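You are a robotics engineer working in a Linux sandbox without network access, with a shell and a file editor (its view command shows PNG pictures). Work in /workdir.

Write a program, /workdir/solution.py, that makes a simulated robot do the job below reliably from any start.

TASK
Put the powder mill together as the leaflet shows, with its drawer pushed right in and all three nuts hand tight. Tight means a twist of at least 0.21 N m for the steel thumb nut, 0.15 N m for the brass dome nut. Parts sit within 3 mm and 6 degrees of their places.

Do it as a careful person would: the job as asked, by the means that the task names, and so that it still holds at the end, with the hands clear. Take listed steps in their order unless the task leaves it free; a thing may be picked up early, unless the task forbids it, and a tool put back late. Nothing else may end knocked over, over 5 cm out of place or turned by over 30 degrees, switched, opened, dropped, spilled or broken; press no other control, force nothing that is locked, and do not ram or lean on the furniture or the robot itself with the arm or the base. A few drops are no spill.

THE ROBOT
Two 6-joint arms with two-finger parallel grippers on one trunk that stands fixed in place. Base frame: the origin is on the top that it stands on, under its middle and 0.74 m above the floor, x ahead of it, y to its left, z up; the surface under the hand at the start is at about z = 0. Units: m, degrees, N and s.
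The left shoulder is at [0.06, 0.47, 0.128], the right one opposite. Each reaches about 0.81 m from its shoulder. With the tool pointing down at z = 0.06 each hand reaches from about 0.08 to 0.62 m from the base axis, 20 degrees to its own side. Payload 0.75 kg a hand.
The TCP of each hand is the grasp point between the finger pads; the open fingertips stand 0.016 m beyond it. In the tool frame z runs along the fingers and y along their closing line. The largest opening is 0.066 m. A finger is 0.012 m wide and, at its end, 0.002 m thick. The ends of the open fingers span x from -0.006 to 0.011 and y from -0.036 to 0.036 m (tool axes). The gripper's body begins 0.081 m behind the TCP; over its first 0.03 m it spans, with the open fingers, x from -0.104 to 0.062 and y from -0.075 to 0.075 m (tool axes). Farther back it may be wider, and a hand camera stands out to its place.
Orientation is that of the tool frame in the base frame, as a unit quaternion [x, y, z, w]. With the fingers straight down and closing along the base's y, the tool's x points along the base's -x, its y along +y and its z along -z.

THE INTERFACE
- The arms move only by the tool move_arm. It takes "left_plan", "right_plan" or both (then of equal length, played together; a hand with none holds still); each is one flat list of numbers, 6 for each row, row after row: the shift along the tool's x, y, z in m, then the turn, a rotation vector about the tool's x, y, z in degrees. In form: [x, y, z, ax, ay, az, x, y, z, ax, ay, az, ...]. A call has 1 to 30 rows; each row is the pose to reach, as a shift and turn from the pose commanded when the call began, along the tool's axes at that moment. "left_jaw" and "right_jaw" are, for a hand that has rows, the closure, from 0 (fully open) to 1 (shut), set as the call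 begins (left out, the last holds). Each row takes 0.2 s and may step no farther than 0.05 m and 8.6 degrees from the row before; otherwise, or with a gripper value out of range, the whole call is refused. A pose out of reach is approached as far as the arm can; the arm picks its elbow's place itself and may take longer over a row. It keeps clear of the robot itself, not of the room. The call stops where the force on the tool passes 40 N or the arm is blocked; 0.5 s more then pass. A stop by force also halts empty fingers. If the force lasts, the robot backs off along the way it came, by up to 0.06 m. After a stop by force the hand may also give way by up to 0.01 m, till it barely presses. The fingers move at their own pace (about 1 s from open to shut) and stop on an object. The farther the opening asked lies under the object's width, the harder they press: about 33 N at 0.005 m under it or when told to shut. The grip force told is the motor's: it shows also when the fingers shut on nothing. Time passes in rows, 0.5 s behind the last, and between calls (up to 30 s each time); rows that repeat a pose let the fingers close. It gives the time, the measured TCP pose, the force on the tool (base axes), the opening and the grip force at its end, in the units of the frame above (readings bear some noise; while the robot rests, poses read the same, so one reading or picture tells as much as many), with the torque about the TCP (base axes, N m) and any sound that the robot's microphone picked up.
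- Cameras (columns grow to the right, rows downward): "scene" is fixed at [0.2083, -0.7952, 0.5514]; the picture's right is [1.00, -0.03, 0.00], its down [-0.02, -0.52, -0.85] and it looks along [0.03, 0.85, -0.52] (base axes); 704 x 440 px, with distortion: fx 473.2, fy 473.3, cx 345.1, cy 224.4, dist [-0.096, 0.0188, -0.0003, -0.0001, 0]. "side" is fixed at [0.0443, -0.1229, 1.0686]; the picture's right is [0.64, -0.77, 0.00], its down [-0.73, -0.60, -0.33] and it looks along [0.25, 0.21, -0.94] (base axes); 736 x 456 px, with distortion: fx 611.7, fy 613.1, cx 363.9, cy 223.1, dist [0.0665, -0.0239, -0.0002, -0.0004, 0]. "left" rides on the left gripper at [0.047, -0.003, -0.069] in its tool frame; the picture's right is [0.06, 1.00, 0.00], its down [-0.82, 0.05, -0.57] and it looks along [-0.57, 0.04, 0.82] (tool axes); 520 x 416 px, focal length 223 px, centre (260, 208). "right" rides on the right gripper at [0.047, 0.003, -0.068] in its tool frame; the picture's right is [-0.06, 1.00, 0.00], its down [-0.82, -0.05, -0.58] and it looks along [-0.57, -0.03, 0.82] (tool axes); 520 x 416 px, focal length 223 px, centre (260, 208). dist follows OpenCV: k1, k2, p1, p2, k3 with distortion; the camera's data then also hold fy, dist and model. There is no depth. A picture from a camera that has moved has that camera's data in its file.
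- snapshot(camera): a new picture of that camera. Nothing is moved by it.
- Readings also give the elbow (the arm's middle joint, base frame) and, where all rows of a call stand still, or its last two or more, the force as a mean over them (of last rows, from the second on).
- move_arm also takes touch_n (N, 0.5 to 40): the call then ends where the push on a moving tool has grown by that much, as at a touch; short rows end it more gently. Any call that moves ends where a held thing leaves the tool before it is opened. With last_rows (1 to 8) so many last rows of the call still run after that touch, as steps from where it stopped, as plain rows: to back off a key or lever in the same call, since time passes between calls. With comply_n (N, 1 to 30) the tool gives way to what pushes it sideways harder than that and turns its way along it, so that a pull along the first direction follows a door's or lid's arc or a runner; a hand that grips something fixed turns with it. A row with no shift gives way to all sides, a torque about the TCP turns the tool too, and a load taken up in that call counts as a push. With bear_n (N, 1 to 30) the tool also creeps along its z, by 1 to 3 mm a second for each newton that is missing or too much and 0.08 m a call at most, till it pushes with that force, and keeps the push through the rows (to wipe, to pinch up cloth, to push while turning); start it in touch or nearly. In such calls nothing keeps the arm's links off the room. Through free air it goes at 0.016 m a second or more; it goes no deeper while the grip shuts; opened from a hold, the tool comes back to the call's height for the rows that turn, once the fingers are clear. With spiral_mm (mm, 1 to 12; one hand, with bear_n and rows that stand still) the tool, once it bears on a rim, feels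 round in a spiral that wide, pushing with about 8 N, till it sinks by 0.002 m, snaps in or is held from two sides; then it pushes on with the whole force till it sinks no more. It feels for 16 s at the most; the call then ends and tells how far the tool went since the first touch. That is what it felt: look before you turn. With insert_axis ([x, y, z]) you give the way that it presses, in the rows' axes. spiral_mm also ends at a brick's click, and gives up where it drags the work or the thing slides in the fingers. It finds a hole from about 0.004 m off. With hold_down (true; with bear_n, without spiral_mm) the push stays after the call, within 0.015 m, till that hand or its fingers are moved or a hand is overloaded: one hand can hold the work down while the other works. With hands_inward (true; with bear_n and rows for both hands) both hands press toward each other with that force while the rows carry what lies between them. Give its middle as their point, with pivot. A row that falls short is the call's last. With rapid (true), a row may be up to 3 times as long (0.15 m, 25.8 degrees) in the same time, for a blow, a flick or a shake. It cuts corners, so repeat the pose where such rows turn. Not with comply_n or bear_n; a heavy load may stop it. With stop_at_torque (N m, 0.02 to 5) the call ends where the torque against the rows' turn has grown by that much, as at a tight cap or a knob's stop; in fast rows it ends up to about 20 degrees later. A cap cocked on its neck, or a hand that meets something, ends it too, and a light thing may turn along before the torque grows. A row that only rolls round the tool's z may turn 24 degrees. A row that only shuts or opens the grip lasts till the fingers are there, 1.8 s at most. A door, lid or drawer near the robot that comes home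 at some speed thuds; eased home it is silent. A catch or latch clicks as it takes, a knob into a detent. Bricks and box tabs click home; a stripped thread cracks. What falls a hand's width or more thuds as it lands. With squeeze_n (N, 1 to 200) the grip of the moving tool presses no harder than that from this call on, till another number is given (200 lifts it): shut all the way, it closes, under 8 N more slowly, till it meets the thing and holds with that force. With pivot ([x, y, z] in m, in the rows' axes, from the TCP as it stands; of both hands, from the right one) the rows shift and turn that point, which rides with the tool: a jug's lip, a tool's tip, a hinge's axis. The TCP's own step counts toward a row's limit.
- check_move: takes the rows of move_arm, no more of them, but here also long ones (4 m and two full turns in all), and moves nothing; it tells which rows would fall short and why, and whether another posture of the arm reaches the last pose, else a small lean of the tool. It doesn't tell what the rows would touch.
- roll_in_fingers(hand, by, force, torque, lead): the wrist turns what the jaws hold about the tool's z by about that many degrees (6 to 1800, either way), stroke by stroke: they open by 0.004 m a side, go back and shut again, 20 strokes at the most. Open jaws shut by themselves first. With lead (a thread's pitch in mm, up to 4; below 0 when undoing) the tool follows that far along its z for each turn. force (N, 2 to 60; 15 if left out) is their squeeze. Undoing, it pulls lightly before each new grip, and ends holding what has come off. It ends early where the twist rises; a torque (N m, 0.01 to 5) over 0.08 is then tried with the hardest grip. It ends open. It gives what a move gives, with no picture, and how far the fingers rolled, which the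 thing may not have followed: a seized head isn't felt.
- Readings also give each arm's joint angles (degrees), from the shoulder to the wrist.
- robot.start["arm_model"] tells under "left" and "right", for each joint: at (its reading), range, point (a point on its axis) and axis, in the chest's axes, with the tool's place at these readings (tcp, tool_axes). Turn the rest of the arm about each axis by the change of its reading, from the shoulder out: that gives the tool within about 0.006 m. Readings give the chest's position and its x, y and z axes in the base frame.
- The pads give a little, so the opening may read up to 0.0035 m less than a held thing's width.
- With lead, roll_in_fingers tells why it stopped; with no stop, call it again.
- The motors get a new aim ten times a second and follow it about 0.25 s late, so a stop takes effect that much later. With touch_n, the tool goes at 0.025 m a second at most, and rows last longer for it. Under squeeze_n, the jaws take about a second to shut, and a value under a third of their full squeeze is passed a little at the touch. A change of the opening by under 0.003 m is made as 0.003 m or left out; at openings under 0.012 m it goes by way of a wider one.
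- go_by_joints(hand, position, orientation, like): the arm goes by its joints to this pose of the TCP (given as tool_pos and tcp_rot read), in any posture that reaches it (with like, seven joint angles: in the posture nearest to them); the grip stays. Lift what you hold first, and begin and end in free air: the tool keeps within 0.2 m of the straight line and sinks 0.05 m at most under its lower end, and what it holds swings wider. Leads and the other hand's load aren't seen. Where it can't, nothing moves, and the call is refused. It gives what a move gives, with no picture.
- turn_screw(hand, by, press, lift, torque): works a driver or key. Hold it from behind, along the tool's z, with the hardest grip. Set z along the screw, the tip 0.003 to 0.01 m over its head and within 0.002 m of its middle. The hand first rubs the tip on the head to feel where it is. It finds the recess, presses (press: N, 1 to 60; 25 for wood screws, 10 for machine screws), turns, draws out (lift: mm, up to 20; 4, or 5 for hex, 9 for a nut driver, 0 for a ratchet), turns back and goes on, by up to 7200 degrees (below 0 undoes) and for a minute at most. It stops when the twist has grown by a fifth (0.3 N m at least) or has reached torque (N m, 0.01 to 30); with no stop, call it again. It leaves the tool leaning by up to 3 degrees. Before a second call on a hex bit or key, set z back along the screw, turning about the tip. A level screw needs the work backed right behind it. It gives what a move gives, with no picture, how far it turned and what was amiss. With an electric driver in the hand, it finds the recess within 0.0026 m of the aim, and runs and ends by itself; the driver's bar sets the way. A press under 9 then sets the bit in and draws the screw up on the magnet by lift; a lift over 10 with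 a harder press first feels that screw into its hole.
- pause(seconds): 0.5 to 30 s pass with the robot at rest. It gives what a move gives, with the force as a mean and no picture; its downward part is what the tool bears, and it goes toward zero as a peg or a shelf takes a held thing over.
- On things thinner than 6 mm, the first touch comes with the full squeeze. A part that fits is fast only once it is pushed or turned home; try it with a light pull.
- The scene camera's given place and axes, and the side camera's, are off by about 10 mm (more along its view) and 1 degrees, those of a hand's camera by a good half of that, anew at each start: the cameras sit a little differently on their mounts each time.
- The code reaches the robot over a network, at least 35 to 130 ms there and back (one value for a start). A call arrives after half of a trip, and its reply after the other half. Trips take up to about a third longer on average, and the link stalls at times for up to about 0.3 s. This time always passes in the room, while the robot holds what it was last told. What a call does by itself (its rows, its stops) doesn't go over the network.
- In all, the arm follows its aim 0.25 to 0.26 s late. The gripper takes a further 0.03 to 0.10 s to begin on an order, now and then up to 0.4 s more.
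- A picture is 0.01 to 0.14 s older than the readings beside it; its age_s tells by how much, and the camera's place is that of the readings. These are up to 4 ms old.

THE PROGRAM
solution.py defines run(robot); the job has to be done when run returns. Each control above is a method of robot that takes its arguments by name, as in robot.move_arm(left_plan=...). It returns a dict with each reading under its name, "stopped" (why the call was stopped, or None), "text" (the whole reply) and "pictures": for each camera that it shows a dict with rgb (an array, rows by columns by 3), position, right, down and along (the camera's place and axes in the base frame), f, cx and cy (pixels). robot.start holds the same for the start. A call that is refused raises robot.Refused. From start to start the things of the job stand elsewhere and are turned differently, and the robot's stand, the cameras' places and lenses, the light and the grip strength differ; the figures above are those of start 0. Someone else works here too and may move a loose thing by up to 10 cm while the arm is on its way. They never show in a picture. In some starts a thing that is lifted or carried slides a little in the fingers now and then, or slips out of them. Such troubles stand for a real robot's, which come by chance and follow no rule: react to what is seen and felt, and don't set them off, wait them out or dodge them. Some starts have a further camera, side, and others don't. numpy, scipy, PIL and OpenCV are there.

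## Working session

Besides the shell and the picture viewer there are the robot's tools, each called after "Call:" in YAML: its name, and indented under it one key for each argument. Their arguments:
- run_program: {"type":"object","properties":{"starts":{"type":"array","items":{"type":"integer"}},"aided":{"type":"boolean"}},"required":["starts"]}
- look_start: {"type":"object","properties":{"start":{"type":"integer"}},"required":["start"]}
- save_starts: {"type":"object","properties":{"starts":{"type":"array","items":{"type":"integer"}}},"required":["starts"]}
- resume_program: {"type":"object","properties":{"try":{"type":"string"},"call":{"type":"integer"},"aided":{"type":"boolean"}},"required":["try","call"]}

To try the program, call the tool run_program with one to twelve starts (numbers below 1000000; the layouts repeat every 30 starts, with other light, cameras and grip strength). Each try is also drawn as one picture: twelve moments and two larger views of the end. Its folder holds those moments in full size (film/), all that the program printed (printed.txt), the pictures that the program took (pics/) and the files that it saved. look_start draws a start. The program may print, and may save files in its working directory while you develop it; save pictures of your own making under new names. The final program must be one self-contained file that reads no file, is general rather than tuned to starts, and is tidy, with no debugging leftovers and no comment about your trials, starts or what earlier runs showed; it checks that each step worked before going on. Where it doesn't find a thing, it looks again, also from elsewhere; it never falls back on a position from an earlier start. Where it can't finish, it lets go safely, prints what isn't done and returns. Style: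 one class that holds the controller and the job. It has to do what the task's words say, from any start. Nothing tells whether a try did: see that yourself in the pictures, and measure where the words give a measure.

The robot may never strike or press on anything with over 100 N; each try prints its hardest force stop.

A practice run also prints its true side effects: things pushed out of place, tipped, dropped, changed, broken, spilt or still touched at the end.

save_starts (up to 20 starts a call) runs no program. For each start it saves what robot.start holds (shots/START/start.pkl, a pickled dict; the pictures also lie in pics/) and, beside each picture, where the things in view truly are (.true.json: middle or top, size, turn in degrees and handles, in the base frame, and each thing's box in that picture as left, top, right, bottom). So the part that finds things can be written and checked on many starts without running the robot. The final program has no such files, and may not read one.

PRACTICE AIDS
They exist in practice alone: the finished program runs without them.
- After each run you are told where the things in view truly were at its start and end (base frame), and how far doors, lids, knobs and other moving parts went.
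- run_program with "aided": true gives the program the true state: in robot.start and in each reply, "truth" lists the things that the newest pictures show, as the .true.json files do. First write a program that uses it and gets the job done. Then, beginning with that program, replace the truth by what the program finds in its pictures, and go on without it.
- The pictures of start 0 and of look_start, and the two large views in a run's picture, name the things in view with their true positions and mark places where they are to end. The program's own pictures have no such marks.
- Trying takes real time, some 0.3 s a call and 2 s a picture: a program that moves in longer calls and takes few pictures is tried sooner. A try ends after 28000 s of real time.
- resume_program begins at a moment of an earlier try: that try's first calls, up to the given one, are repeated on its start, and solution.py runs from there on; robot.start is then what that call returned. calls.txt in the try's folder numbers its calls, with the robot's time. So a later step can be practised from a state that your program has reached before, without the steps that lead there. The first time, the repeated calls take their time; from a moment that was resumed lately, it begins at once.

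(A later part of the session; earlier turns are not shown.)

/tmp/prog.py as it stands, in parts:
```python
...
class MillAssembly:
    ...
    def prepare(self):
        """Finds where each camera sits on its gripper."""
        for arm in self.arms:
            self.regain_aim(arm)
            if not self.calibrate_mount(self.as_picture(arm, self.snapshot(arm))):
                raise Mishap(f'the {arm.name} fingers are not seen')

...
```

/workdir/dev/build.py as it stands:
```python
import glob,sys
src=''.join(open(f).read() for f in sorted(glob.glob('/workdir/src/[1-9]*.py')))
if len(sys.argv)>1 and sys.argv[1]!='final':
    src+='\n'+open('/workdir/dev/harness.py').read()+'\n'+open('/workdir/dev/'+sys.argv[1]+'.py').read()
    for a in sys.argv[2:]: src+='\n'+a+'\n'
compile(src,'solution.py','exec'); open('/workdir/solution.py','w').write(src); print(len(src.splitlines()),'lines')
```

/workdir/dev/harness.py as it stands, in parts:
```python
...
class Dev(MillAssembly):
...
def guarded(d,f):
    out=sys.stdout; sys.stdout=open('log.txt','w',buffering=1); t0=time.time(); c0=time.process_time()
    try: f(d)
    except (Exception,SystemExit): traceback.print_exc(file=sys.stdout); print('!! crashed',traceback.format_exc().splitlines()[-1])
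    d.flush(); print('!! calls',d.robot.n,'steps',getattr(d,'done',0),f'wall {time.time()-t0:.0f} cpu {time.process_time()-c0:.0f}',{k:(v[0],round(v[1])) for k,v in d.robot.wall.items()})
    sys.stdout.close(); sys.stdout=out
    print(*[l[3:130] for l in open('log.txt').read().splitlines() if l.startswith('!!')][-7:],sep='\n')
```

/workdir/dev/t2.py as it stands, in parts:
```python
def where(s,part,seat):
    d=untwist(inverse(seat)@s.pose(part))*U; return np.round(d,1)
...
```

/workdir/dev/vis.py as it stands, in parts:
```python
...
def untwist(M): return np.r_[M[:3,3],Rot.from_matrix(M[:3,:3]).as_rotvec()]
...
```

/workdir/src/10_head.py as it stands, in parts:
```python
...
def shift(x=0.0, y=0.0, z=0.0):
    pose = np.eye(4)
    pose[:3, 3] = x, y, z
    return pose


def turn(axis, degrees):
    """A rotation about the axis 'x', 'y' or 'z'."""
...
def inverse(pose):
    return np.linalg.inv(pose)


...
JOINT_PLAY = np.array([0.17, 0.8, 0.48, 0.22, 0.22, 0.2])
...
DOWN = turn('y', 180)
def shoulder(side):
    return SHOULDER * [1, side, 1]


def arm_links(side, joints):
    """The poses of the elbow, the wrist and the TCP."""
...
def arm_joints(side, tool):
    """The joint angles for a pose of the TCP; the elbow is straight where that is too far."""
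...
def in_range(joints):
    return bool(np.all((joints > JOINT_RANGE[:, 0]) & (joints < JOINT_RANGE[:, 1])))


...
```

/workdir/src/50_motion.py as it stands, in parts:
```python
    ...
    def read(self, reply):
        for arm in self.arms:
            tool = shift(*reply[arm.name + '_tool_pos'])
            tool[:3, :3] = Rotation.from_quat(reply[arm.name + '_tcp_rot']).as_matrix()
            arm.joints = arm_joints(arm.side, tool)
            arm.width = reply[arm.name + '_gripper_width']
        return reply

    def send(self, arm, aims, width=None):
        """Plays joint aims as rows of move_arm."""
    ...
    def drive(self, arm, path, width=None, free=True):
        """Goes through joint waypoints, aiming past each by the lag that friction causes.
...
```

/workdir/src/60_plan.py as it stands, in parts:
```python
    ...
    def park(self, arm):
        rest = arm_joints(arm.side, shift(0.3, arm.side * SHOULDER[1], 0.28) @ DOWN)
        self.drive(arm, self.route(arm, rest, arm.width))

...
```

View /workdir/tmp/b.png

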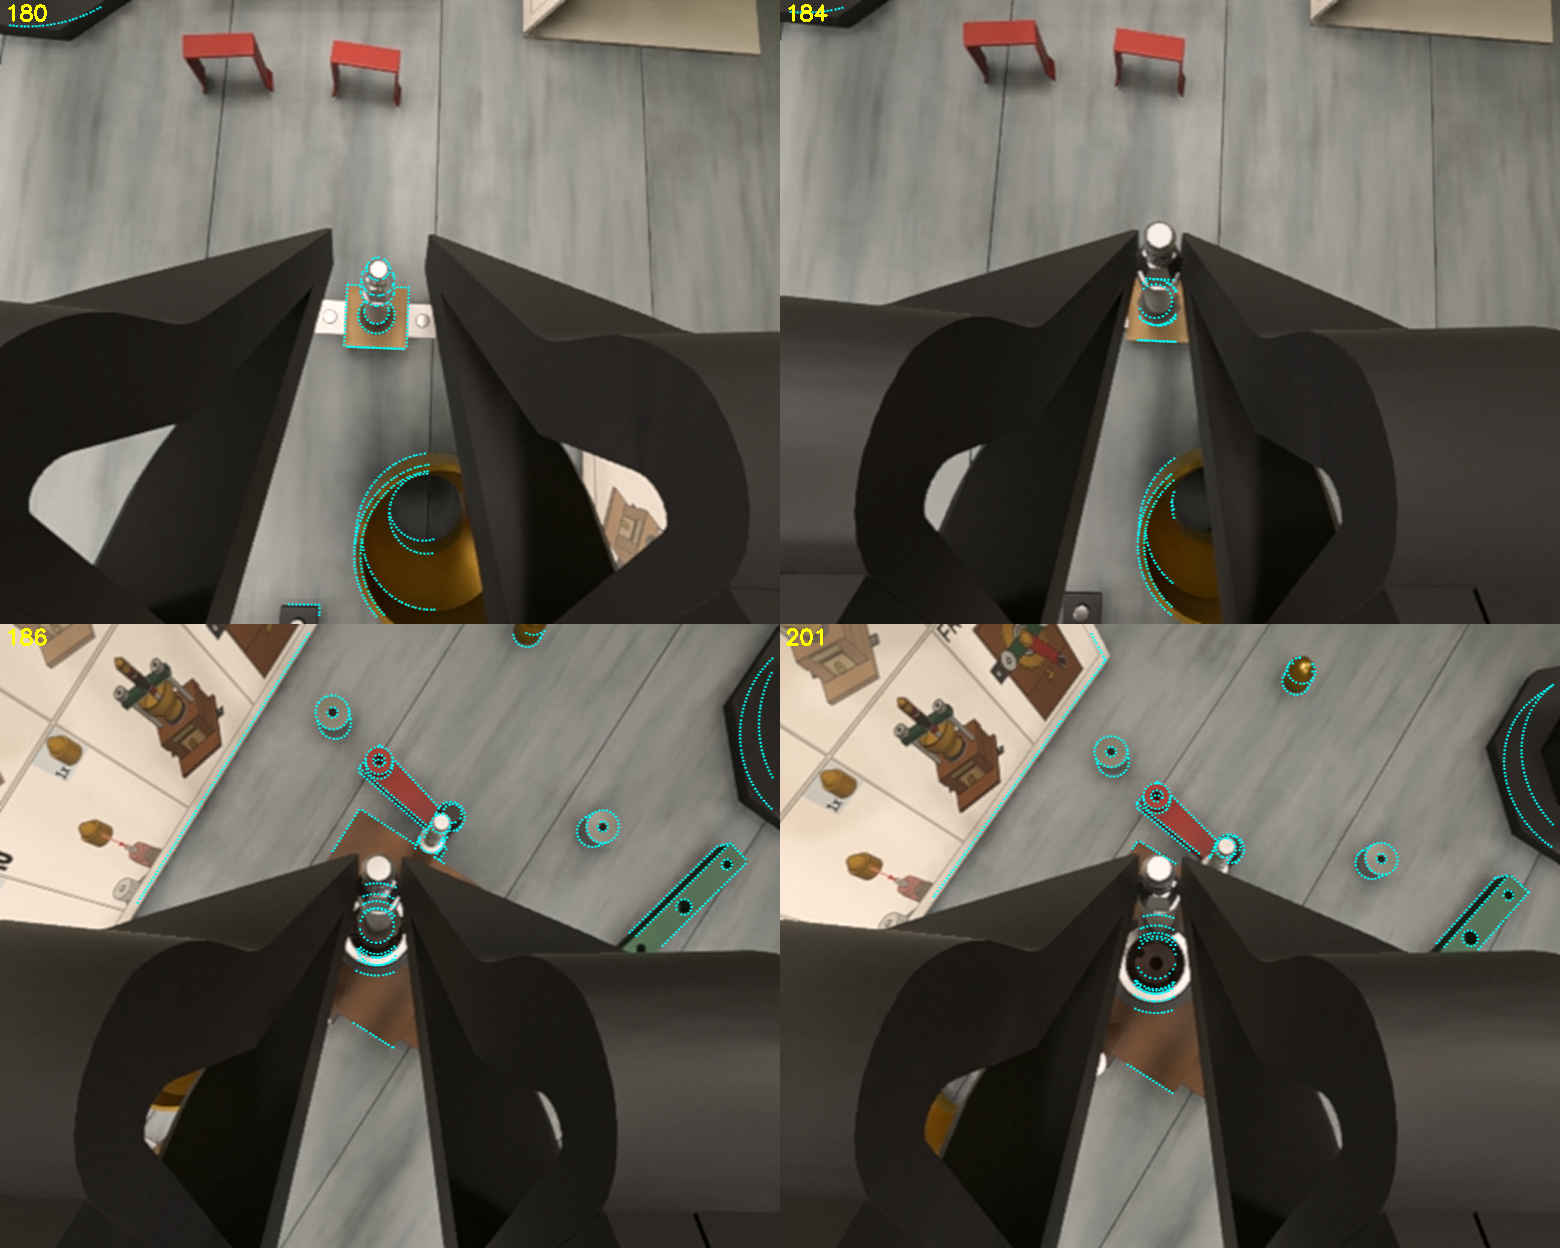

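View /workdir/tmp/a.png

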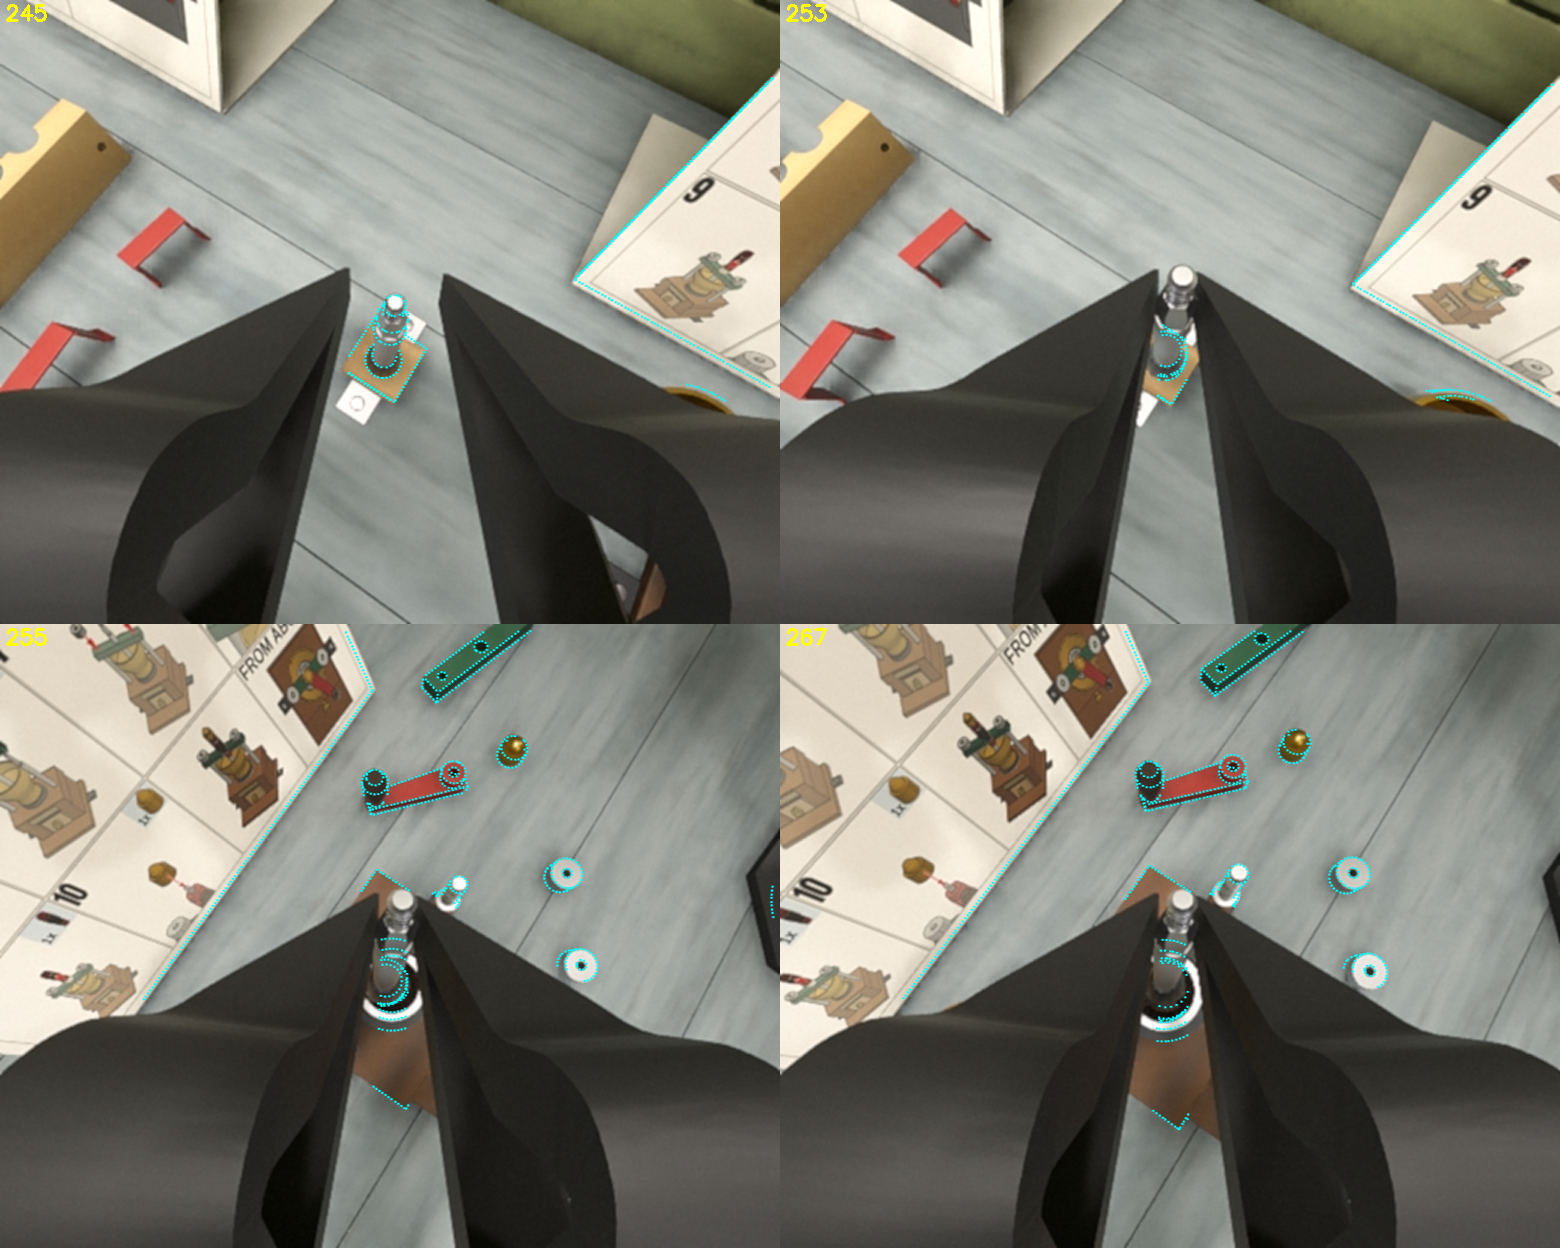

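```bash
cd /workdir; awk '/===== put in the bridge/{f=1} f' runs/025_start31/log.txt | grep -v "fit mill" | awk '/===== put in the thumb/{exit} 1' > tmp/x.txt; head -42 tmp/x.txt | cut -c1-150; echo ...; grep -A45 "^!!" tmp/x.txt | cut -c1-150
```

```text
===== put in the bridge bar # 254
 take bridge bar right pinch [0. 0. 6.] cost 0.5+1.1+2.9
  #257 fit bridge bar True a=[0.71] d=[ 0.2  0.4 -0.3 -0.1 -0.1 -0. ]
    settle 5 err [-0.3 -0.8 -3.4] rot 1.1 elbow 94
  #263 fit bridge bar True a=[0.74] d=[-0.3  0.1 -0.2 -0.1 -0.   0.1]
    settle 2 err [-0.3 -0.3  0.2] rot 0.6 elbow 95
  taken w 0.0218 true [  86.1 -140.8    0. ] y71 t0 est [  85.3 -141.     0. ] y-109 t0.0
  #268 fit bridge bar True a=[0.75] d=[-0.2 -0.2 -0.4 -0.3  0.1  0.1]
     load true [  83.3 -143.    18. ] y71 t1 est [  82.5 -143.2   18.6] y-109 t1.4 w 0.0218
  #270 fit bridge bar True a=[0.8] d=[-0.3  0.1  0.3  0.5  0.2 -0.1]
     load true [ -3.9  -0.7 203. ] y90 t0 est [ -4.8  -0.6 204. ] y-90 t0.4 w 0.0218
    settle 5 err [0.7 0.6 2.8] rot 1.0 elbow 43
  #276 fit bridge bar True a=[0.79] d=[-0.   0.1  0.   0.2  0.   0. ]
     load true [  2.    0.7 196. ] y90 t1 est [  0.4   0.9 198.1] y-90 t1.1 w 0.0218
    settle 5 err [ 1.   1.2 -2.6] rot 1.2 elbow 45
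  #282 fit bridge bar True a=[0.75] d=[-0.   0.  -0.   0.1 -0.   0. ]
     load true [  2.    0.7 177. ] y90 t1 est [  1.3   1.  178.6] y-90 t1.3 w 0.0218
    settle 5 err [ 0.5 -0.7  0.5] rot 0.4 elbow 46
  #288 fit bridge bar True a=[0.78] d=[-0.   0.  -0.   0.2 -0.1  0. ]
     load true [  1.2  -1.4 180. ] y90 t1 est [  0.5  -0.8 181.3] y-90 t0.3 w 0.0218
    settle 3 err [-0.2  0.2 -1. ] rot 1.0 elbow 51
  #292 fit bridge bar True a=[0.8] d=[-0.   0.   0.   0.1  0.1  0. ]
     load true [  1.    0.6 159. ] y91 t1 est [ -0.4   0.2 160. ] y-89 t0.8 w 0.0218
  press left 9.3 F [-0.6, 3.4, 5.2] off [-0.4  0.2  9.3 -0.  -0.   0. ]
  #299 fit bridge bar True a=[0.77] d=[ 0.2 -0.1 -0.4 -0.2  0.1 -0. ]
     load true [  2.1  -0.3 138. ] y90 t1 est [  0.3   0.2 138.6] y-90 t0.2 w 0.0218
  #301 fit bridge bar True a=[0.79] d=[-0.2  0.   0.4  0.1 -0.   0. ]
     load true [  1.    0.6 148. ] y90 t0 est [  0.4   1.1 147.8] y-90 t0.4 w 0.0218
  press left 20.4 F [-1.9, -3.4, 1.4] off [-1.3 -0.3 20.4  0.4  0.  -0.1]
  #303 fit bridge bar True a=[0.81] d=[ 0.1  0.  -0.   0.2 -0.   0. ]
     load true [  1.    0.6 150. ] y90 t0 est [ -0.1   1.2 150.6] y-90 t0.6 w 0.0218
  #305 fit bridge bar True a=[0.79] d=[ 0.   0.   0.   0.2 -0.1  0. ]
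     load true [  2.    1.7 161. ] y90 t1 est [  1.2   1.5 161.6] y-90 t0.9 w 0.0218
  press left 31.4 F [-4.3, -4.9, -2.3] off [-0.   1.7 31.4  0.4 -0.   0. ]
  #307 fit bridge bar True a=[0.8] d=[-0.   0.  -0.   0.2 -0.1  0. ]
     load true [  3.2  -1.2 160. ] y90 t1 est [  1.9  -1.3 161.4] y-90 t0.6 w 0.0218
  #309 fit bridge bar True a=[0.81] d=[ 0.1  0.  -0.   0.1  0.1  0. ]
     load true [  1.    0.6 167. ] y90 t1 est [ -0.1   0.3 168.2] y-90 t0.6 w 0.0218
  press left 39.5 F [-6.7, -12.5, -3.9] off [-1.7  1.1 39.5  0.3  1.1 -0.6]
  #311 fit bridge bar True a=[0.79] d=[-0.1  0.   0.1  0.1  0.  -0. ]
     load true [  1.9   2.7 167. ] y89 t1 est [  1.1   3.1 169.4] y-91 t1.2 w 0.0218
  #313 fit bridge bar True a=[0.78] d=[-0.   0.  -0.   0.  -0.1  0. ]
...
!! #367 put in the bridge bar: the bridge bar does not go down
put in the bridge bar: the bridge bar does not go down
  #370 fit bridge bar True a=[0.85] d=[ 0. -0.  0. -0.  0. -0.]
     load true [ -2.    1.4 202. ] y90 t3 est [ -3.3   0.9 203.5] y-90 t0.8 w 0.0218
  #372 fit bridge bar True a=[0.65 0.65 0.65] d=[ 0.   0.1  0.3  0.1  0.3 -0.1]
     load true [  62.6 -234.7   27. ] y-147 t3 est [  61.4 -234.2   28.9] y33 t0.5 w 0.0218
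    settle 3 err [-0.  -0.  -0.6] rot 0.4 elbow 97
  #376 fit bridge bar True a=[0.56 0.56 0.56] d=[ 0.  0.  0. -0. -0. -0.]
     load true [  61.7 -235.7   14. ] y-146 t3 est [  61.1 -235.2   16.4] y34 t0.4 w 0.0218
  press left 1.3 F [-1.6, 0.1, 8.8] off [ 1.3 -0.6  1.3  0.2  0.3  0.1]
  #381 fit bridge bar True a=[0.55 0.55 0.55] d=[ 0.   0.   0.   0.   0.1 -0. ]
     load true [  63.6 -234.6    0. ] y-146 t3 est [  62.5 -234.9    1.3] y34 t0.4 w 0.0218
  let go bridge bar w 0.0218
 located bridge bar[ 381. -241.] thumb nut 1[164. -66.] thumb nut 2[ 249. -168.] collar[ 442. -296.] crank[141. 118.] dome nut[ 474. -146.] missing []
 take bridge bar right pinch [0. 0. 6.] cost 0.5+0.8+2.8
  #410 fit bridge bar True a=[0.68] d=[-0.1  1.1  0.1  0.   0.1 -0.2]
    settle 3 err [-0.4 -0.  -2.1] rot 0.9 elbow 114
  #414 fit bridge bar True a=[0.66] d=[ 0.1 -0.4  0.  -0.   0.1 -0.1]
    settle 3 err [ 0.6 -0.3 -0.3] rot 1.1 elbow 115
  taken w 0.0218 true [  63.7 -235.6    0. ] y-147 t0 est [  62.3 -235.1   -0. ] y33 t0.0
  #420 fit bridge bar True a=[0.67] d=[ 0.6 -0.1 -0.1  0.5 -0.3 -0.7]
     load true [  61.7 -236.7   22. ] y-146 t1 est [  60.5 -236.8   21.9] y34 t0.8 w 0.0218
  #422 fit bridge bar True a=[0.7] d=[-0.2  0.1  0.   0.3 -0.1  0. ]
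     load true [ -1.    1.5 199. ] y-90 t0 est [ -2.2   1.2 200.5] y90 t0.4 w 0.0218
    settle 5 err [ 0.2  0.9 -0.3] rot 0.7 elbow 38
  #428 fit bridge bar True a=[0.69] d=[-0.   0.  -0.   0.2 -0.   0. ]
     load true [  1.    1.6 194. ] y-90 t0 est [  0.3   0.9 194.8] y90 t0.8 w 0.0218
    settle 5 err [-0.6 -0.6 -1.2] rot 0.1 elbow 44
  #434 fit bridge bar True a=[0.68] d=[ 0.   0.   0.   0.1  0.  -0. ]
     load true [  0.    0.5 179. ] y-90 t1 est [ -0.7  -0.6 179.9] y90 t0.0 w 0.0218
    settle 2 err [ 0.1 -0.4  0.2] rot 0.5 elbow 49
  #437 fit bridge bar True a=[0.74] d=[ 0.2  0.  -0.   0.   0.1 -0. ]
     load true [  1.    0.6 160. ] y-89 t1 est [  0.2  -0.1 161.2] y91 t0.2 w 0.0218
  press left 0.8 F [1.6, 3.8, 9.1] off [-0.9 -0.5  0.8  0.9  1.2 -0.2]
  #445 fit bridge bar True a=[0.68] d=[-0.1  0.   0.1  0.2 -1.3  0. ]
     load true [  1.1  -0.4 130. ] y-90 t0 est [  0.6  -0.8 129.9] y90 t1.1 w 0.0218
  let go bridge bar w 0.0218
  #448 fit bridge bar True a=[0.73] d=[-0.9 -0.4 -0.1  0.1 -0.1 -0.2]
  CONFIRM bridge bar true [  1.1  -0.4 130. ] y-90 t0 est [  0.   0. 130.] y90 t0.0
== checkpoint 08 call 448 t=497.1
```

```bash
cd /workdir; for n in 34 32 33; do echo == $n; awk '/===== put in the crank/{f=1} f' runs/025_start$n/log.txt | grep -v "fit mill\|settle\|located" | awk '/===== put in the dome/{exit} 1' | head -44 | cut -c1-130; done
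```

```text
== 34
===== put in the crank # 559
 take crank right pinch [2. 0. 7.] cost 0.5+0.9+2.5
  #561 fit crank False a=[0.15 0.15] d=[ 0.  0.  0. -0. -0.  0.]
!! #561 put in the crank: the crank is not where it was
put in the crank: the crank is not where it was
 take crank right pinch [2. 0. 7.] cost 1.0+3.0+2.7
  #591 fit crank True a=[0.59 0.59] d=[ 0.7 -0.5 -0.   0.   0.   0.3]
  #593 fit crank True a=[0.56 0.55] d=[-0.6 -0.1  0.  -0.   0.   0. ]
  taken w 0.0232 true [  -4.3 -186.5    0. ] y77 t0 est [  -1.8 -189.5    0. ] y78 t0.0
  #601 fit crank True a=[0.56 0.56 0.55] d=[-0.1 -0.2  1.3 -0.4  0.3 -0.2]
     load true [  -2.8 -187.2   26. ] y76 t1 est [  -0.4 -190.2   27.7] y77 t0.9 w 0.0232
  #603 fit crank True a=[0.56 0.56 0.56] d=[-0.1  0.1  0.   0.3  0.  -0.2]
     load true [ -4.6   4.  199. ] y60 t1 est [ -3.7   1.3 200.6] y60 t0.8 w 0.0232
  #609 fit crank True a=[0.54 0.54 0.54] d=[-0.   0.   0.   0.1 -0.  -0. ]
     load true [ -1.    2.7 189. ] y59 t1 est [ -0.6   0.1 190.4] y59 t1.5 w 0.0232
  #615 fit crank True a=[0.55 0.55 0.56] d=[0.  0.  0.  0.1 0.1 0. ]
     load true [  0.    3.1 183. ] y61 t1 est [  0.5   0.  183.6] y61 t1.1 w 0.0232
  press left 23.4 F [1.1, -0.3, 1.2] off [-0.3  0.5 23.4 -0.7 -0.4  0.8]
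  #617 fit crank True a=[0.54 0.54 0.54] d=[-0.1  0.   0.1  0.1  0.   0. ]
     load true [ -1.   3. 182.] y61 t1 est [ -0.3   0.  183.6] y61 t0.7 w 0.0232
  #619 fit crank True a=[0.56 0.56 0.56] d=[ 0.  0. -0.  0. -0.  0.]
     load true [  2.2   1.  191. ] y59 t1 est [  2.4  -1.3 192.5] y60 t0.4 w 0.0232
  press left 30.2 F [-2.0, -4.1, 1.7] off [-1.   0.6 30.2  1.2  0.4 -0.5]
  #622 fit crank True a=[0.54 0.55 0.54] d=[ 0.1 -0.  -0.1 -0.1 -0.1 -0. ]
     load true [ -0.9   1.7 189. ] y59 t1 est [ -0.9  -0.5 190.2] y59 t1.2 w 0.0232
  #624 fit crank True a=[0.56 0.56 0.56] d=[-0.1  0.   0.1  0.1  0.1  0.1]
     load true [ -2.5   3.2 197. ] y60 t1 est [ -1.    0.1 198.1] y60 t0.2 w 0.0232
  press left 31.7 F [-3.6, -5.9, 2.7] off [-0.4 -2.1 31.7  0.7  0.1 -0.3]
  #628 fit crank True a=[0.56 0.56 0.57] d=[-0.  -0.   0.  -0.1  0.1  0. ]
     load true [  0.3   1.7 191. ] y65 t1 est [  1.6  -1.3 191.9] y66 t0.7 w 0.0232
  #630 fit crank True a=[0.55 0.56 0.55] d=[-0. -0.  0. -0.  0.  0.]
     load true [ -1.3   3.3 192. ] y66 t0 est [ -1.3   0.4 194.4] y66 t0.5 w 0.0232
  press left 25.9 F [-0.4, 0.0, 2.4] off [-1.1  0.5 25.9 -0.3  0.3  0. ]
  #634 fit crank True a=[0.54 0.55 0.54] d=[-0.   0.  -0.  -0.   0.  -0.1]
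     load true [ -1.4   1.7 184. ] y54 t0 est [ -1.   -0.1 185.1] y54 t0.4 w 0.0232
  #636 fit crank True a=[0.55 0.56 0.56] d=[ 0.1  0.  -0.1 -0.  -0.  -0. ]
     load true [  1.5   2.9 189. ] y54 t0 est [  1.7   0.4 188.9] y54 t0.1 w 0.0232
  press left 18.7 F [-4.7, -5.3, -0.8] off [-0.9  0.6 18.7  1.   0.4 -0.2]
  #640 fit crank True a=[0.58 0.58 0.57] d=[-0.   0.   0.   0.1  0.1 -0. ]
     load true [ -1.7   1.5 178. ] y72 t1 est [ -1.1  -0.9 179.2] y72 t1.2 w 0.0232
  #642 fit crank True a=[0.61 0.61 0.62] d=[-0.1  0.   0.1 -0.   0.1  0. ]
     load true [ -1.9   4.5 181. ] y72 t0 est [ -0.9   2.  181.5] y72 t0.1 w 0.0232
  press left 22.4 F [-7.2, -14.9, -6.6] off [-1.   1.5 22.4  0.2 -0.7  0.2]
  #644 fit crank True a=[0.59 0.6  0.6 ] d=[-0.2  0.   0.1 -0.   0.2 -0.1]
== 32
===== put in the crank # 592
 take crank right pinch [75.3  0.  31. ] cost 6.0+4.1+10.9
  #594 fit crank True a=[0.76] d=[ 0.7  0.9 -0.2 -0.   0.   0.1]
  #596 fit crank True a=[0.7] d=[ 0.1 -0.6 -0.2 -0.  -0.   0.4]
  taken w 0.0206 true [101.   21.6   0. ] y-109 t0 est [99.3 22.3  0. ] y-110 t0.0
  #602 fit crank True a=[0.66] d=[ 0.2 -0.9 -1.  -3.2 -0.4 -1. ]
     load true [101.   21.6  29. ] y-109 t0 est [99.  21.8 26.5] y-111 t3.2 w 0.0206
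  #604 fit crank True a=[0.68] d=[-0.7  1.6  1.8  2.6  0.9  0.2]
     load true [ -41.4 -218.1   31. ] y-122 t4 est [ -40.9 -217.2   33.9] y-124 t4.0 w 0.0206
  #608 fit crank True a=[0.67] d=[-0.1  0.4 -0.3  0.2  0.1 -0.2]
     load true [ -41.4 -218.1   17. ] y-122 t0 est [ -42.4 -217.4   17.3] y-124 t0.3 w 0.0206
  press left 0.0 F [0.7, -1.3, 20.7] off [-1.3  1.2  0.   0.2  0.5  0.3]
  #614 fit crank True a=[0.61 0.62 0.62] d=[-0.2  0.1  0.8  0.4  0.4  0.2]
     load true [ -40.4 -218.2    0. ] y-122 t1 est [ -41.4 -216.8    0.8] y-124 t1.1 w 0.0206
  let go crank w 0.0206
 take crank right pinch [2. 0. 7.] cost 0.0+0.8+2.1
  #618 fit crank True a=[0.75] d=[ 0.4 -0.1  0.3 -0.  -0.1  1.5]
  #620 fit crank True a=[0.69] d=[-0.1  0.   0.2  0.  -0.   0.3]
  taken w 0.0234 true [ -40.4 -218.2    0. ] y-122 t0 est [ -43.4 -217.3    0. ] y-123 t0.0
  #624 fit crank True a=[0.69] d=[-0.  -0.1  0.1 -0.6 -0.6 -0.1]
     load true [ -40.4 -218.2   30. ] y-122 t0 est [ -44.  -218.1   29.8] y-123 t0.8 w 0.0234
  #626 fit crank True a=[0.58 0.58 0.58] d=[ 0.   0.1 -0.1  0.2 -0.2 -0. ]
     load true [  0.2  -0.6 201. ] y-119 t0 est [ -2.2  -0.5 200.3] y-120 t0.9 w 0.0234
  #632 fit crank True a=[0.57 0.57 0.57] d=[ 0.  -0.   0.   0.   0.1  0. ]
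     load true [  2.2  -0.8 193. ] y-119 t1 est [  0.7   0.5 193.1] y-120 t0.5 w 0.0234
  #638 fit crank True a=[0.54 0.53 0.54] d=[-0.  -0.  -0.1 -0.  -0.1  0. ]
     load true [  1.2  -0.7 181. ] y-119 t1 est [ -0.9   0.6 182.5] y-120 t0.3 w 0.0234
  press left 0.5 F [1.7, 4.0, 9.7] off [-0.5  0.3  0.5 -0.1 -0.6 -0.1]
  #645 fit crank True a=[0.52 0.52 0.52] d=[ 0.2 -0.   0.2 -0.1  0.3 -0. ]
     load true [  2.3   0.2 160. ] y-119 t1 est [  0.6   0.1 161.2] y-120 t0.3 w 0.0234
  let go crank w 0.0234
  #648 fit crank True a=[0.61 0.61] d=[ 0.6  0.5 -0.  -0.1  0.5 -0. ]
  CONFIRM crank true [  2.1  -1.8 157. ] y-119 t2 est [  0.  -0. 160.] y-120 t0.0
== checkpoint 14 call 648 t=878.9
== 33
===== put in the crank # 597
 take crank right pinch [2. 0. 7.] cost 0.5+1.4+2.2
  #599 fit crank True a=[0.56 0.56] d=[-0.2  0.7  0.1  0.   0.  -0.2]
  #601 fit crank True a=[0.53 0.53] d=[ 0.1  0.   0.   0.   0.  -0.1]
  taken w 0.0235 true [  55.9 -171.5    0. ] y100 t0 est [  54.4 -173.3    0. ] y101 t0.0
  #605 fit crank True a=[0.41 0.4  0.41] d=[-0.2  0.2  0.8  1.2  0.2 -0.7]
     load true [  59.2 -167.7   36. ] y100 t1 est [  58.2 -169.6   36.8] y100 t0.6 w 0.0235
  #607 fit crank True a=[0.51 0.52 0.52] d=[ 0.  -0.1 -0.1 -0.6  0.1  0.2]
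     load true [ -0.1   4.2 198. ] y60 t1 est [ -1.3   1.5 199. ] y60 t0.6 w 0.0235
  #611 fit crank True a=[0.52 0.52 0.52] d=[-0.  -0.1 -0.  -0.2  0.1  0. ]
     load true [  2.7   0.7 195. ] y60 t1 est [ -0.2   0.2 195.9] y60 t0.6 w 0.0235
  #616 fit crank True a=[0.5 0.5 0.5] d=[-0.  -0.   0.  -0.1  0.   0. ]
     load true [  2.3   0.2 182. ] y61 t1 est [  0.1  -0.4 183.3] y60 t0.5 w 0.0235
  press left 1.5 F [-4.5, -9.0, 3.6] off [ 0.6 -0.2  1.5  0.  -0.4 -0.2]
  #623 fit crank True a=[0.51 0.51 0.52] d=[ 0.  -0.  -0.1 -0.2  0.7 -0. ]
     load true [  2.5   1.7 160. ] y60 t0 est [  0.7   0.3 161.5] y60 t0.3 w 0.0235
  let go crank w 0.0235
  #626 fit crank True a=[0.57 0.57] d=[ 1.3  0.   0.4 -0.2  2.2  0.2]
  CONFIRM crank true [  2.3   2.7 157. ] y60 t3 est [  0.   0. 160.] y60 t0.0
== checkpoint 14 call 626 t=833.7
```

```bash
cd /workdir/dev; cat > t13.py <<'EOF'
def job(s):
    rng=np.random.default_rng(int(abs(s.arms[0].joints).sum()*1000)); R=[]; C=[]
    s.prepare()
    for a in s.arms: s.park(a)
    for a in s.arms:
        for k in range(260):
            if k%2: c=shoulder(a.side)[:2]; r=rng.uniform(.1,.3); an=-a.side*rng.uniform(-10,100)
            else: c=np.zeros(2); r=rng.uniform(.07,.25); an=a.side*rng.uniform(-40,80)
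            T=shift(*(c+r*np.array([np.cos(np.radians(an)),np.sin(np.radians(an))])),rng.choice([.02,.05,.1,.2]))@turn('z',rng.uniform(0,360))@turn('y',rng.choice([0,0,0,10,-10,20,-20,35,-35]))@DOWN
            q=arm_joints(a.side,T)
            if not in_range(q): continue
            path=np.linspace(a.aim,q,5)[1:]; back=inverse(arm_links(a.side,a.aim)[2])
            try: rep=s.robot.r.check_move(**{a.name+'_plan':np.ravel([untwist(back@arm_links(a.side,p)[2]) for p in path]).tolist()})
            except s.robot.Refused as e: rep={'text':'REFUSED '+str(e)}
            C.append((a.side,q,T,rep['text']))
    pickle.dump(C,open('probe.pkl','wb'))
    a=s.arms[rng.integers(2)]
    for T in (shift(.3,a.side*.03,.24)@turn('z',-a.side*60)@turn('y',-20)@DOWN,shift(.3,a.side*.2,.24)@DOWN):
        s.drive(a,[arm_joints(a.side,T)]); q0=a.aim.copy(); d=rng.choice([-1,1],6)
        for k in range(60):
            flip=rng.random(6)<.25; d=np.where(flip,-d,d); d=np.where(abs(a.aim-q0)>2.5,-np.sign(a.aim-q0),d)
            step=d*(np.exp(rng.uniform(np.log(.08),np.log(1.5),6))+flip*JOINT_PLAY*rng.uniform(0,2,6)); n=rng.choice([1,1,2,3]); b=a.aim.copy(); j=a.joints.copy(); t=s.robot.last['t']
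            s.send(a,list(np.linspace(b,b+step,n+1)[1:])); r=dict(n=n,a0=b,a1=a.aim.copy(),j0=j,j1=a.joints.copy(),t0=t,t1=s.robot.last['t'],F=s.robot.last[a.name+'_force'])
            if k%4==0: s.read(s.robot.pause(seconds=1)); r['j2']=a.joints.copy()
            R.append(r)
    pickle.dump(R,open('fric.pkl','wb'))
def run(robot): guarded(Dev(robot),job)
EOF
python build.py t13
```

```text
1851 lines
```

Call:
run_program:
  starts: [30,31,32,33,34,35]
  aided: true

```text
start 30: the program ran to its end; ended at 193 s after 619 calls; force stops 0; side effects: none; picture: runs/026_start30/film.png
truly, at the start (base frame, m): powder drawer middle [0.161, 0.164, 0.017], turned -67.0 degrees; ring burr middle [0.215, 0.397, 0.011], turned -87.0 degrees; burr spindle middle [0.369, 0.305, 0.078], turned -87.0 degrees; brass hopper middle [0.49, 0.28, 0.027], turned 84.0 degrees; green bridge bar middle [0.398, -0.161, 0.006], turned -102.0 degrees; cream spacer collar middle [0.322, -0.353, 0.009], turned -107.0 degrees; red crank middle [0.315, 0.138, 0.022], turned -165.0 degrees; steel thumb nut middle [0.305, -0.085, 0.007], turned 132.0 degrees; steel thumb nut middle [0.228, -0.226, 0.007], turned -22.0 degrees; brass dome nut middle [0.351, -0.272, 0.011], turned 101.0 degrees; mill leaflet middle [0.573, -0.001, 0.133], turned -89.0 degrees; red spring clip middle [0.25, 0.469, 0.016], turned -80.0 degrees; red spring clip middle [0.345, 0.474, 0.016], turned -92.0 degrees
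truly, at the end (base frame, m): powder drawer middle [0.161, 0.164, 0.017], turned -67.0 degrees; ring burr middle [0.215, 0.397, 0.011], turned -87.0 degrees; burr spindle middle [0.369, 0.305, 0.078], turned -87.0 degrees; brass hopper middle [0.49, 0.28, 0.027], turned 84.0 degrees; green bridge bar middle [0.398, -0.161, 0.006], turned -102.0 degrees; cream spacer collar middle [0.322, -0.353, 0.009], turned -107.0 degrees; red crank middle [0.315, 0.138, 0.022], turned -165.0 degrees; steel thumb nut middle [0.305, -0.085, 0.007], turned 132.0 degrees; steel thumb nut middle [0.228, -0.226, 0.007], turned -22.0 degrees; brass dome nut middle [0.351, -0.272, 0.011], turned 101.0 degrees; red spring clip middle [0.345, 0.474, 0.016], turned -92.0 degrees; red spring clip middle [0.25, 0.469, 0.016], turned -80.0 degrees; mill leaflet middle [0.573, -0.001, 0.133], turned -89.0 degrees; pale mould half middle [0.301, 0.561, 0.023], turned 8.0 degrees
calls 158 steps 0 wall 209 cpu 2 {'go_by_joints': (2, 2), 'snapshot': (2, 1), 'move_arm': (124, 105), 'pause': (30, 36)}

start 31: the program ran to its end; ended at 199 s after 621 calls; force stops 0; side effects: none; picture: runs/026_start31/film.png
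truly, at the start (base frame, m): powder drawer middle [0.23, 0.203, 0.017], turned -166.0 degrees; ring burr middle [0.147, 0.329, 0.011], turned -178.0 degrees; burr spindle middle [0.391, 0.265, 0.078], turned -94.0 degrees; brass hopper middle [0.403, 0.132, 0.027], turned -104.0 degrees; green bridge bar middle [0.408, -0.153, 0.006], turned 67.0 degrees; cream spacer collar middle [0.439, -0.301, 0.009], turned -155.0 degrees; red crank middle [0.157, 0.042, 0.022], turned -139.0 degrees; steel thumb nut middle [0.164, -0.071, 0.007], turned 82.0 degrees; steel thumb nut middle [0.248, -0.172, 0.007], turned -59.0 degrees; brass dome nut middle [0.472, -0.151, 0.011], turned -82.0 degrees; mill leaflet middle [0.61, -0.105, 0.133], turned -94.0 degrees; red spring clip middle [0.293, 0.442, 0.016], turned -87.0 degrees; red spring clip middle [0.388, 0.436, 0.016], turned -99.0 degrees; pale mould half middle [0.355, 0.528, 0.023], turned 1.0 degrees
truly, at the end (base frame, m): powder drawer middle [0.23, 0.203, 0.017], turned -166.0 degrees; ring burr middle [0.147, 0.329, 0.011], turned -178.0 degrees; burr spindle middle [0.391, 0.265, 0.078], turned -94.0 degrees; brass hopper middle [0.403, 0.132, 0.027], turned -104.0 degrees; green bridge bar middle [0.408, -0.153, 0.006], turned 67.0 degrees; cream spacer collar middle [0.439, -0.301, 0.009], turned -155.0 degrees; red crank middle [0.157, 0.042, 0.022], turned -139.0 degrees; steel thumb nut middle [0.164, -0.071, 0.007], turned 82.0 degrees; steel thumb nut middle [0.248, -0.172, 0.007], turned -59.0 degrees; brass dome nut middle [0.472, -0.151, 0.011], turned -82.0 degrees; red spring clip middle [0.293, 0.442, 0.016], turned -87.0 degrees; red spring clip middle [0.388, 0.436, 0.016], turned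 -99.0 degrees; pale mould half middle [0.355, 0.528, 0.023], turned 1.0 degrees
calls 158 steps 0 wall 222 cpu 2 {'go_by_joints': (2, 2), 'snapshot': (2, 1), 'move_arm': (124, 109), 'pause': (30, 36)}

start 32: the program ran to its end; ended at 231 s after 630 calls; force stops 0; side effects: none; picture: runs/026_start32/film.png
truly, at the start (base frame, m): powder drawer middle [0.134, -0.027, 0.017], turned -61.0 degrees; ring burr middle [0.322, 0.042, 0.011], turned -147.0 degrees; burr spindle middle [0.346, 0.176, 0.078], turned -86.0 degrees; brass hopper middle [0.44, 0.283, 0.027], turned -1.0 degrees; green bridge bar middle [0.207, -0.223, 0.006], turned -48.0 degrees; cream spacer collar middle [0.15, -0.13, 0.009], turned -96.0 degrees; red crank middle [0.415, -0.107, 0.022], turned -105.0 degrees; steel thumb nut middle [0.287, -0.193, 0.007], turned 0.0 degrees; steel thumb nut middle [0.323, -0.239, 0.007], turned 173.0 degrees; brass dome nut middle [0.4, -0.298, 0.011], turned 16.0 degrees; mould leaflet middle [0.511, 0.625, 0.133], turned -86.0 degrees; pale mould half middle [0.273, 0.432, 0.023], turned 9.0 degrees; red spring clip middle [0.318, 0.345, 0.016], turned -91.0 degrees; red spring clip middle [0.224, 0.338, 0.016], turned -79.0 degrees; mill leaflet middle [0.603, -0.105, 0.133], turned -87.0 degrees; dark mould half middle [0.245, 0.781, 0.023], turned 0.0 degrees
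truly, at the end (base frame, m): powder drawer middle [0.134, -0.027, 0.017], turned -61.0 degrees; ring burr middle [0.322, 0.042, 0.011], turned -147.0 degrees; burr spindle middle [0.346, 0.176, 0.078], turned -86.0 degrees; brass hopper middle [0.44, 0.283, 0.027], turned -1.0 degrees; green bridge bar middle [0.207, -0.223, 0.006], turned -48.0 degrees; cream spacer collar middle [0.15, -0.13, 0.009], turned -96.0 degrees; red crank middle [0.415, -0.107, 0.022], turned -105.0 degrees; steel thumb nut middle [0.287, -0.193, 0.007], turned 0.0 degrees; steel thumb nut middle [0.323, -0.239, 0.007], turned 173.0 degrees; brass dome nut middle [0.4, -0.298, 0.011], turned 16.0 degrees; red spring clip middle [0.318, 0.345, 0.016], turned -91.0 degrees; red spring clip middle [0.224, 0.338, 0.016], turned -79.0 degrees; pale mould half middle [0.273, 0.432, 0.023], turned 9.0 degrees
calls 158 steps 0 wall 231 cpu 2 {'go_by_joints': (2, 1), 'snapshot': (2, 1), 'move_arm': (124, 107), 'pause': (30, 35)}

start 33: the program ran to its end; ended at 212 s after 625 calls; force stops 0; side effects: none; picture: runs/026_start33/film.png
truly, at the start (base frame, m): powder drawer middle [0.261, 0.203, 0.017], turned 86.0 degrees; ring burr middle [0.134, 0.069, 0.011], turned 157.0 degrees; burr spindle middle [0.387, 0.267, 0.078], turned -103.0 degrees; brass hopper middle [0.391, 0.17, 0.027], turned 1.0 degrees; green bridge bar middle [0.108, -0.282, 0.006], turned -171.0 degrees; cream spacer collar middle [0.134, -0.062, 0.009], turned -133.0 degrees; red crank middle [0.304, -0.135, 0.022], turned 88.0 degrees; steel thumb nut middle [0.207, -0.112, 0.007], turned 10.0 degrees; steel thumb nut middle [0.242, -0.207, 0.007], turned -23.0 degrees; brass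 dome nut middle [0.119, -0.195, 0.011], turned 35.0 degrees; mill leaflet middle [0.559, -0.055, 0.133], turned -103.0 degrees
truly, at the end (base frame, m): powder drawer middle [0.261, 0.203, 0.017], turned 86.0 degrees; ring burr middle [0.134, 0.069, 0.011], turned 157.0 degrees; burr spindle middle [0.387, 0.267, 0.078], turned -103.0 degrees; brass hopper middle [0.391, 0.17, 0.027], turned 1.0 degrees; green bridge bar middle [0.108, -0.282, 0.006], turned -171.0 degrees; cream spacer collar middle [0.134, -0.062, 0.009], turned -133.0 degrees; red crank middle [0.304, -0.135, 0.022], turned 88.0 degrees; steel thumb nut middle [0.207, -0.112, 0.007], turned 10.0 degrees; steel thumb nut middle [0.242, -0.207, 0.007], turned -23.0 degrees; brass dome nut middle [0.119, -0.195, 0.011], turned 35.0 degrees; red spring clip middle [0.318, 0.457, 0.016], turned -96.0 degrees; red spring clip middle [0.41, 0.436, 0.016], turned -108.0 degrees; mill leaflet middle [0.559, -0.055, 0.133], turned -103.0 degrees; pale mould half middle [0.392, 0.532, 0.023], turned -8.0 degrees
calls 158 steps 0 wall 228 cpu 2 {'go_by_joints': (2, 1), 'snapshot': (2, 1), 'move_arm': (124, 112), 'pause': (30, 39)}

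start 34: the program ran to its end; ended at 233 s after 632 calls; force stops 0; side effects: none; picture: runs/026_start34/film.png
truly, at the start (base frame, m): powder drawer middle [0.207, 0.162, 0.017], turned 30.0 degrees; ring burr middle [0.438, 0.362, 0.011], turned -87.0 degrees; burr spindle middle [0.391, 0.262, 0.078], turned -95.0 degrees; brass hopper middle [0.393, 0.131, 0.027], turned 73.0 degrees; green bridge bar middle [0.153, -0.18, 0.006], turned 99.0 degrees; cream spacer collar middle [0.447, -0.114, 0.009], turned 175.0 degrees; red crank middle [0.255, -0.206, 0.022], turned 80.0 degrees; steel thumb nut middle [0.201, -0.002, 0.007], turned 141.0 degrees; steel thumb nut middle [0.364, -0.128, 0.007], turned 104.0 degrees; brass dome nut middle [0.35, -0.184, 0.011], turned -71.0 degrees; mill leaflet middle [0.614, -0.01, 0.133], turned -95.0 degrees; red spring clip middle [0.297, 0.442, 0.016], turned -88.0 degrees; red spring clip middle [0.392, 0.433, 0.016], turned -100.0 degrees
truly, at the end (base frame, m): powder drawer middle [0.207, 0.162, 0.017], turned 30.0 degrees; ring burr middle [0.438, 0.362, 0.011], turned -87.0 degrees; burr spindle middle [0.391, 0.262, 0.078], turned -95.0 degrees; brass hopper middle [0.393, 0.131, 0.027], turned 73.0 degrees; green bridge bar middle [0.153, -0.18, 0.006], turned 99.0 degrees; cream spacer collar middle [0.447, -0.114, 0.009], turned 175.0 degrees; red crank middle [0.255, -0.206, 0.022], turned 80.0 degrees; steel thumb nut middle [0.201, -0.002, 0.007], turned 141.0 degrees; steel thumb nut middle [0.364, -0.128, 0.007], turned 104.0 degrees; brass dome nut middle [0.35, -0.184, 0.011], turned -71.0 degrees; red spring clip middle [0.297, 0.442, 0.016], turned -88.0 degrees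; red spring clip middle [0.392, 0.433, 0.016], turned -100.0 degrees; pale mould half middle [0.361, 0.526, 0.023], turned 0.0 degrees; mill leaflet middle [0.614, -0.01, 0.133], turned -95.0 degrees
calls 158 steps 0 wall 232 cpu 2 {'go_by_joints': (2, 2), 'snapshot': (2, 1), 'move_arm': (124, 103), 'pause': (30, 37)}

start 35: the program ran to its end; ended at 226 s after 630 calls; force stops 0; side effects: none; picture: runs/026_start35/film.png
truly, at the start (base frame, m): powder drawer middle [0.222, 0.017, 0.017], turned -168.0 degrees; ring burr middle [0.368, 0.226, 0.011], turned 62.0 degrees; burr spindle middle [0.356, 0.143, 0.078], turned -83.0 degrees; brass hopper middle [0.409, -0.019, 0.027], turned -49.0 degrees; green bridge bar middle [0.497, -0.446, 0.006], turned -99.0 degrees; cream spacer collar middle [0.225, -0.126, 0.009], turned 116.0 degrees; red crank middle [0.451, -0.286, 0.022], turned 57.0 degrees; steel thumb nut middle [0.294, -0.311, 0.007], turned -167.0 degrees; steel thumb nut middle [0.235, -0.253, 0.007], turned 85.0 degrees; brass dome nut middle [0.405, -0.38, 0.011], turned -109.0 degrees; pale mould half middle [0.27, 0.394, 0.023], turned 12.0 degrees; mould leaflet middle [0.5, 0.599, 0.133], turned -83.0 degrees; red spring clip middle [0.32, 0.31, 0.016], turned -88.0 degrees; red spring clip middle [0.226, 0.298, 0.016], turned -76.0 degrees; dark mould half middle [0.226, 0.742, 0.023], turned 3.0 degrees
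truly, at the end (base frame, m): powder drawer middle [0.222, 0.017, 0.017], turned -168.0 degrees; ring burr middle [0.368, 0.226, 0.011], turned 62.0 degrees; burr spindle middle [0.356, 0.143, 0.078], turned -83.0 degrees; brass hopper middle [0.409, -0.019, 0.027], turned -49.0 degrees; green bridge bar middle [0.497, -0.446, 0.006], turned -99.0 degrees; cream spacer collar middle [0.225, -0.126, 0.009], turned 116.0 degrees; red crank middle [0.451, -0.286, 0.022], turned 57.0 degrees; steel thumb nut middle [0.294, -0.311, 0.007], turned -167.0 degrees; steel thumb nut middle [0.235, -0.253, 0.007], turned 85.0 degrees; brass dome nut middle [0.405, -0.38, 0.011], turned -109.0 degrees; red spring clip middle [0.32, 0.31, 0.016], turned -88.0 degrees; red spring clip middle [0.226, 0.298, 0.016], turned -76.0 degrees; pale mould half middle [0.27, 0.394, 0.023], turned 12.0 degrees
calls 158 steps 0 wall 231 cpu 2 {'go_by_joints': (2, 1), 'snapshot': (2, 1), 'move_arm': (124, 110), 'pause': (30, 35)}
```

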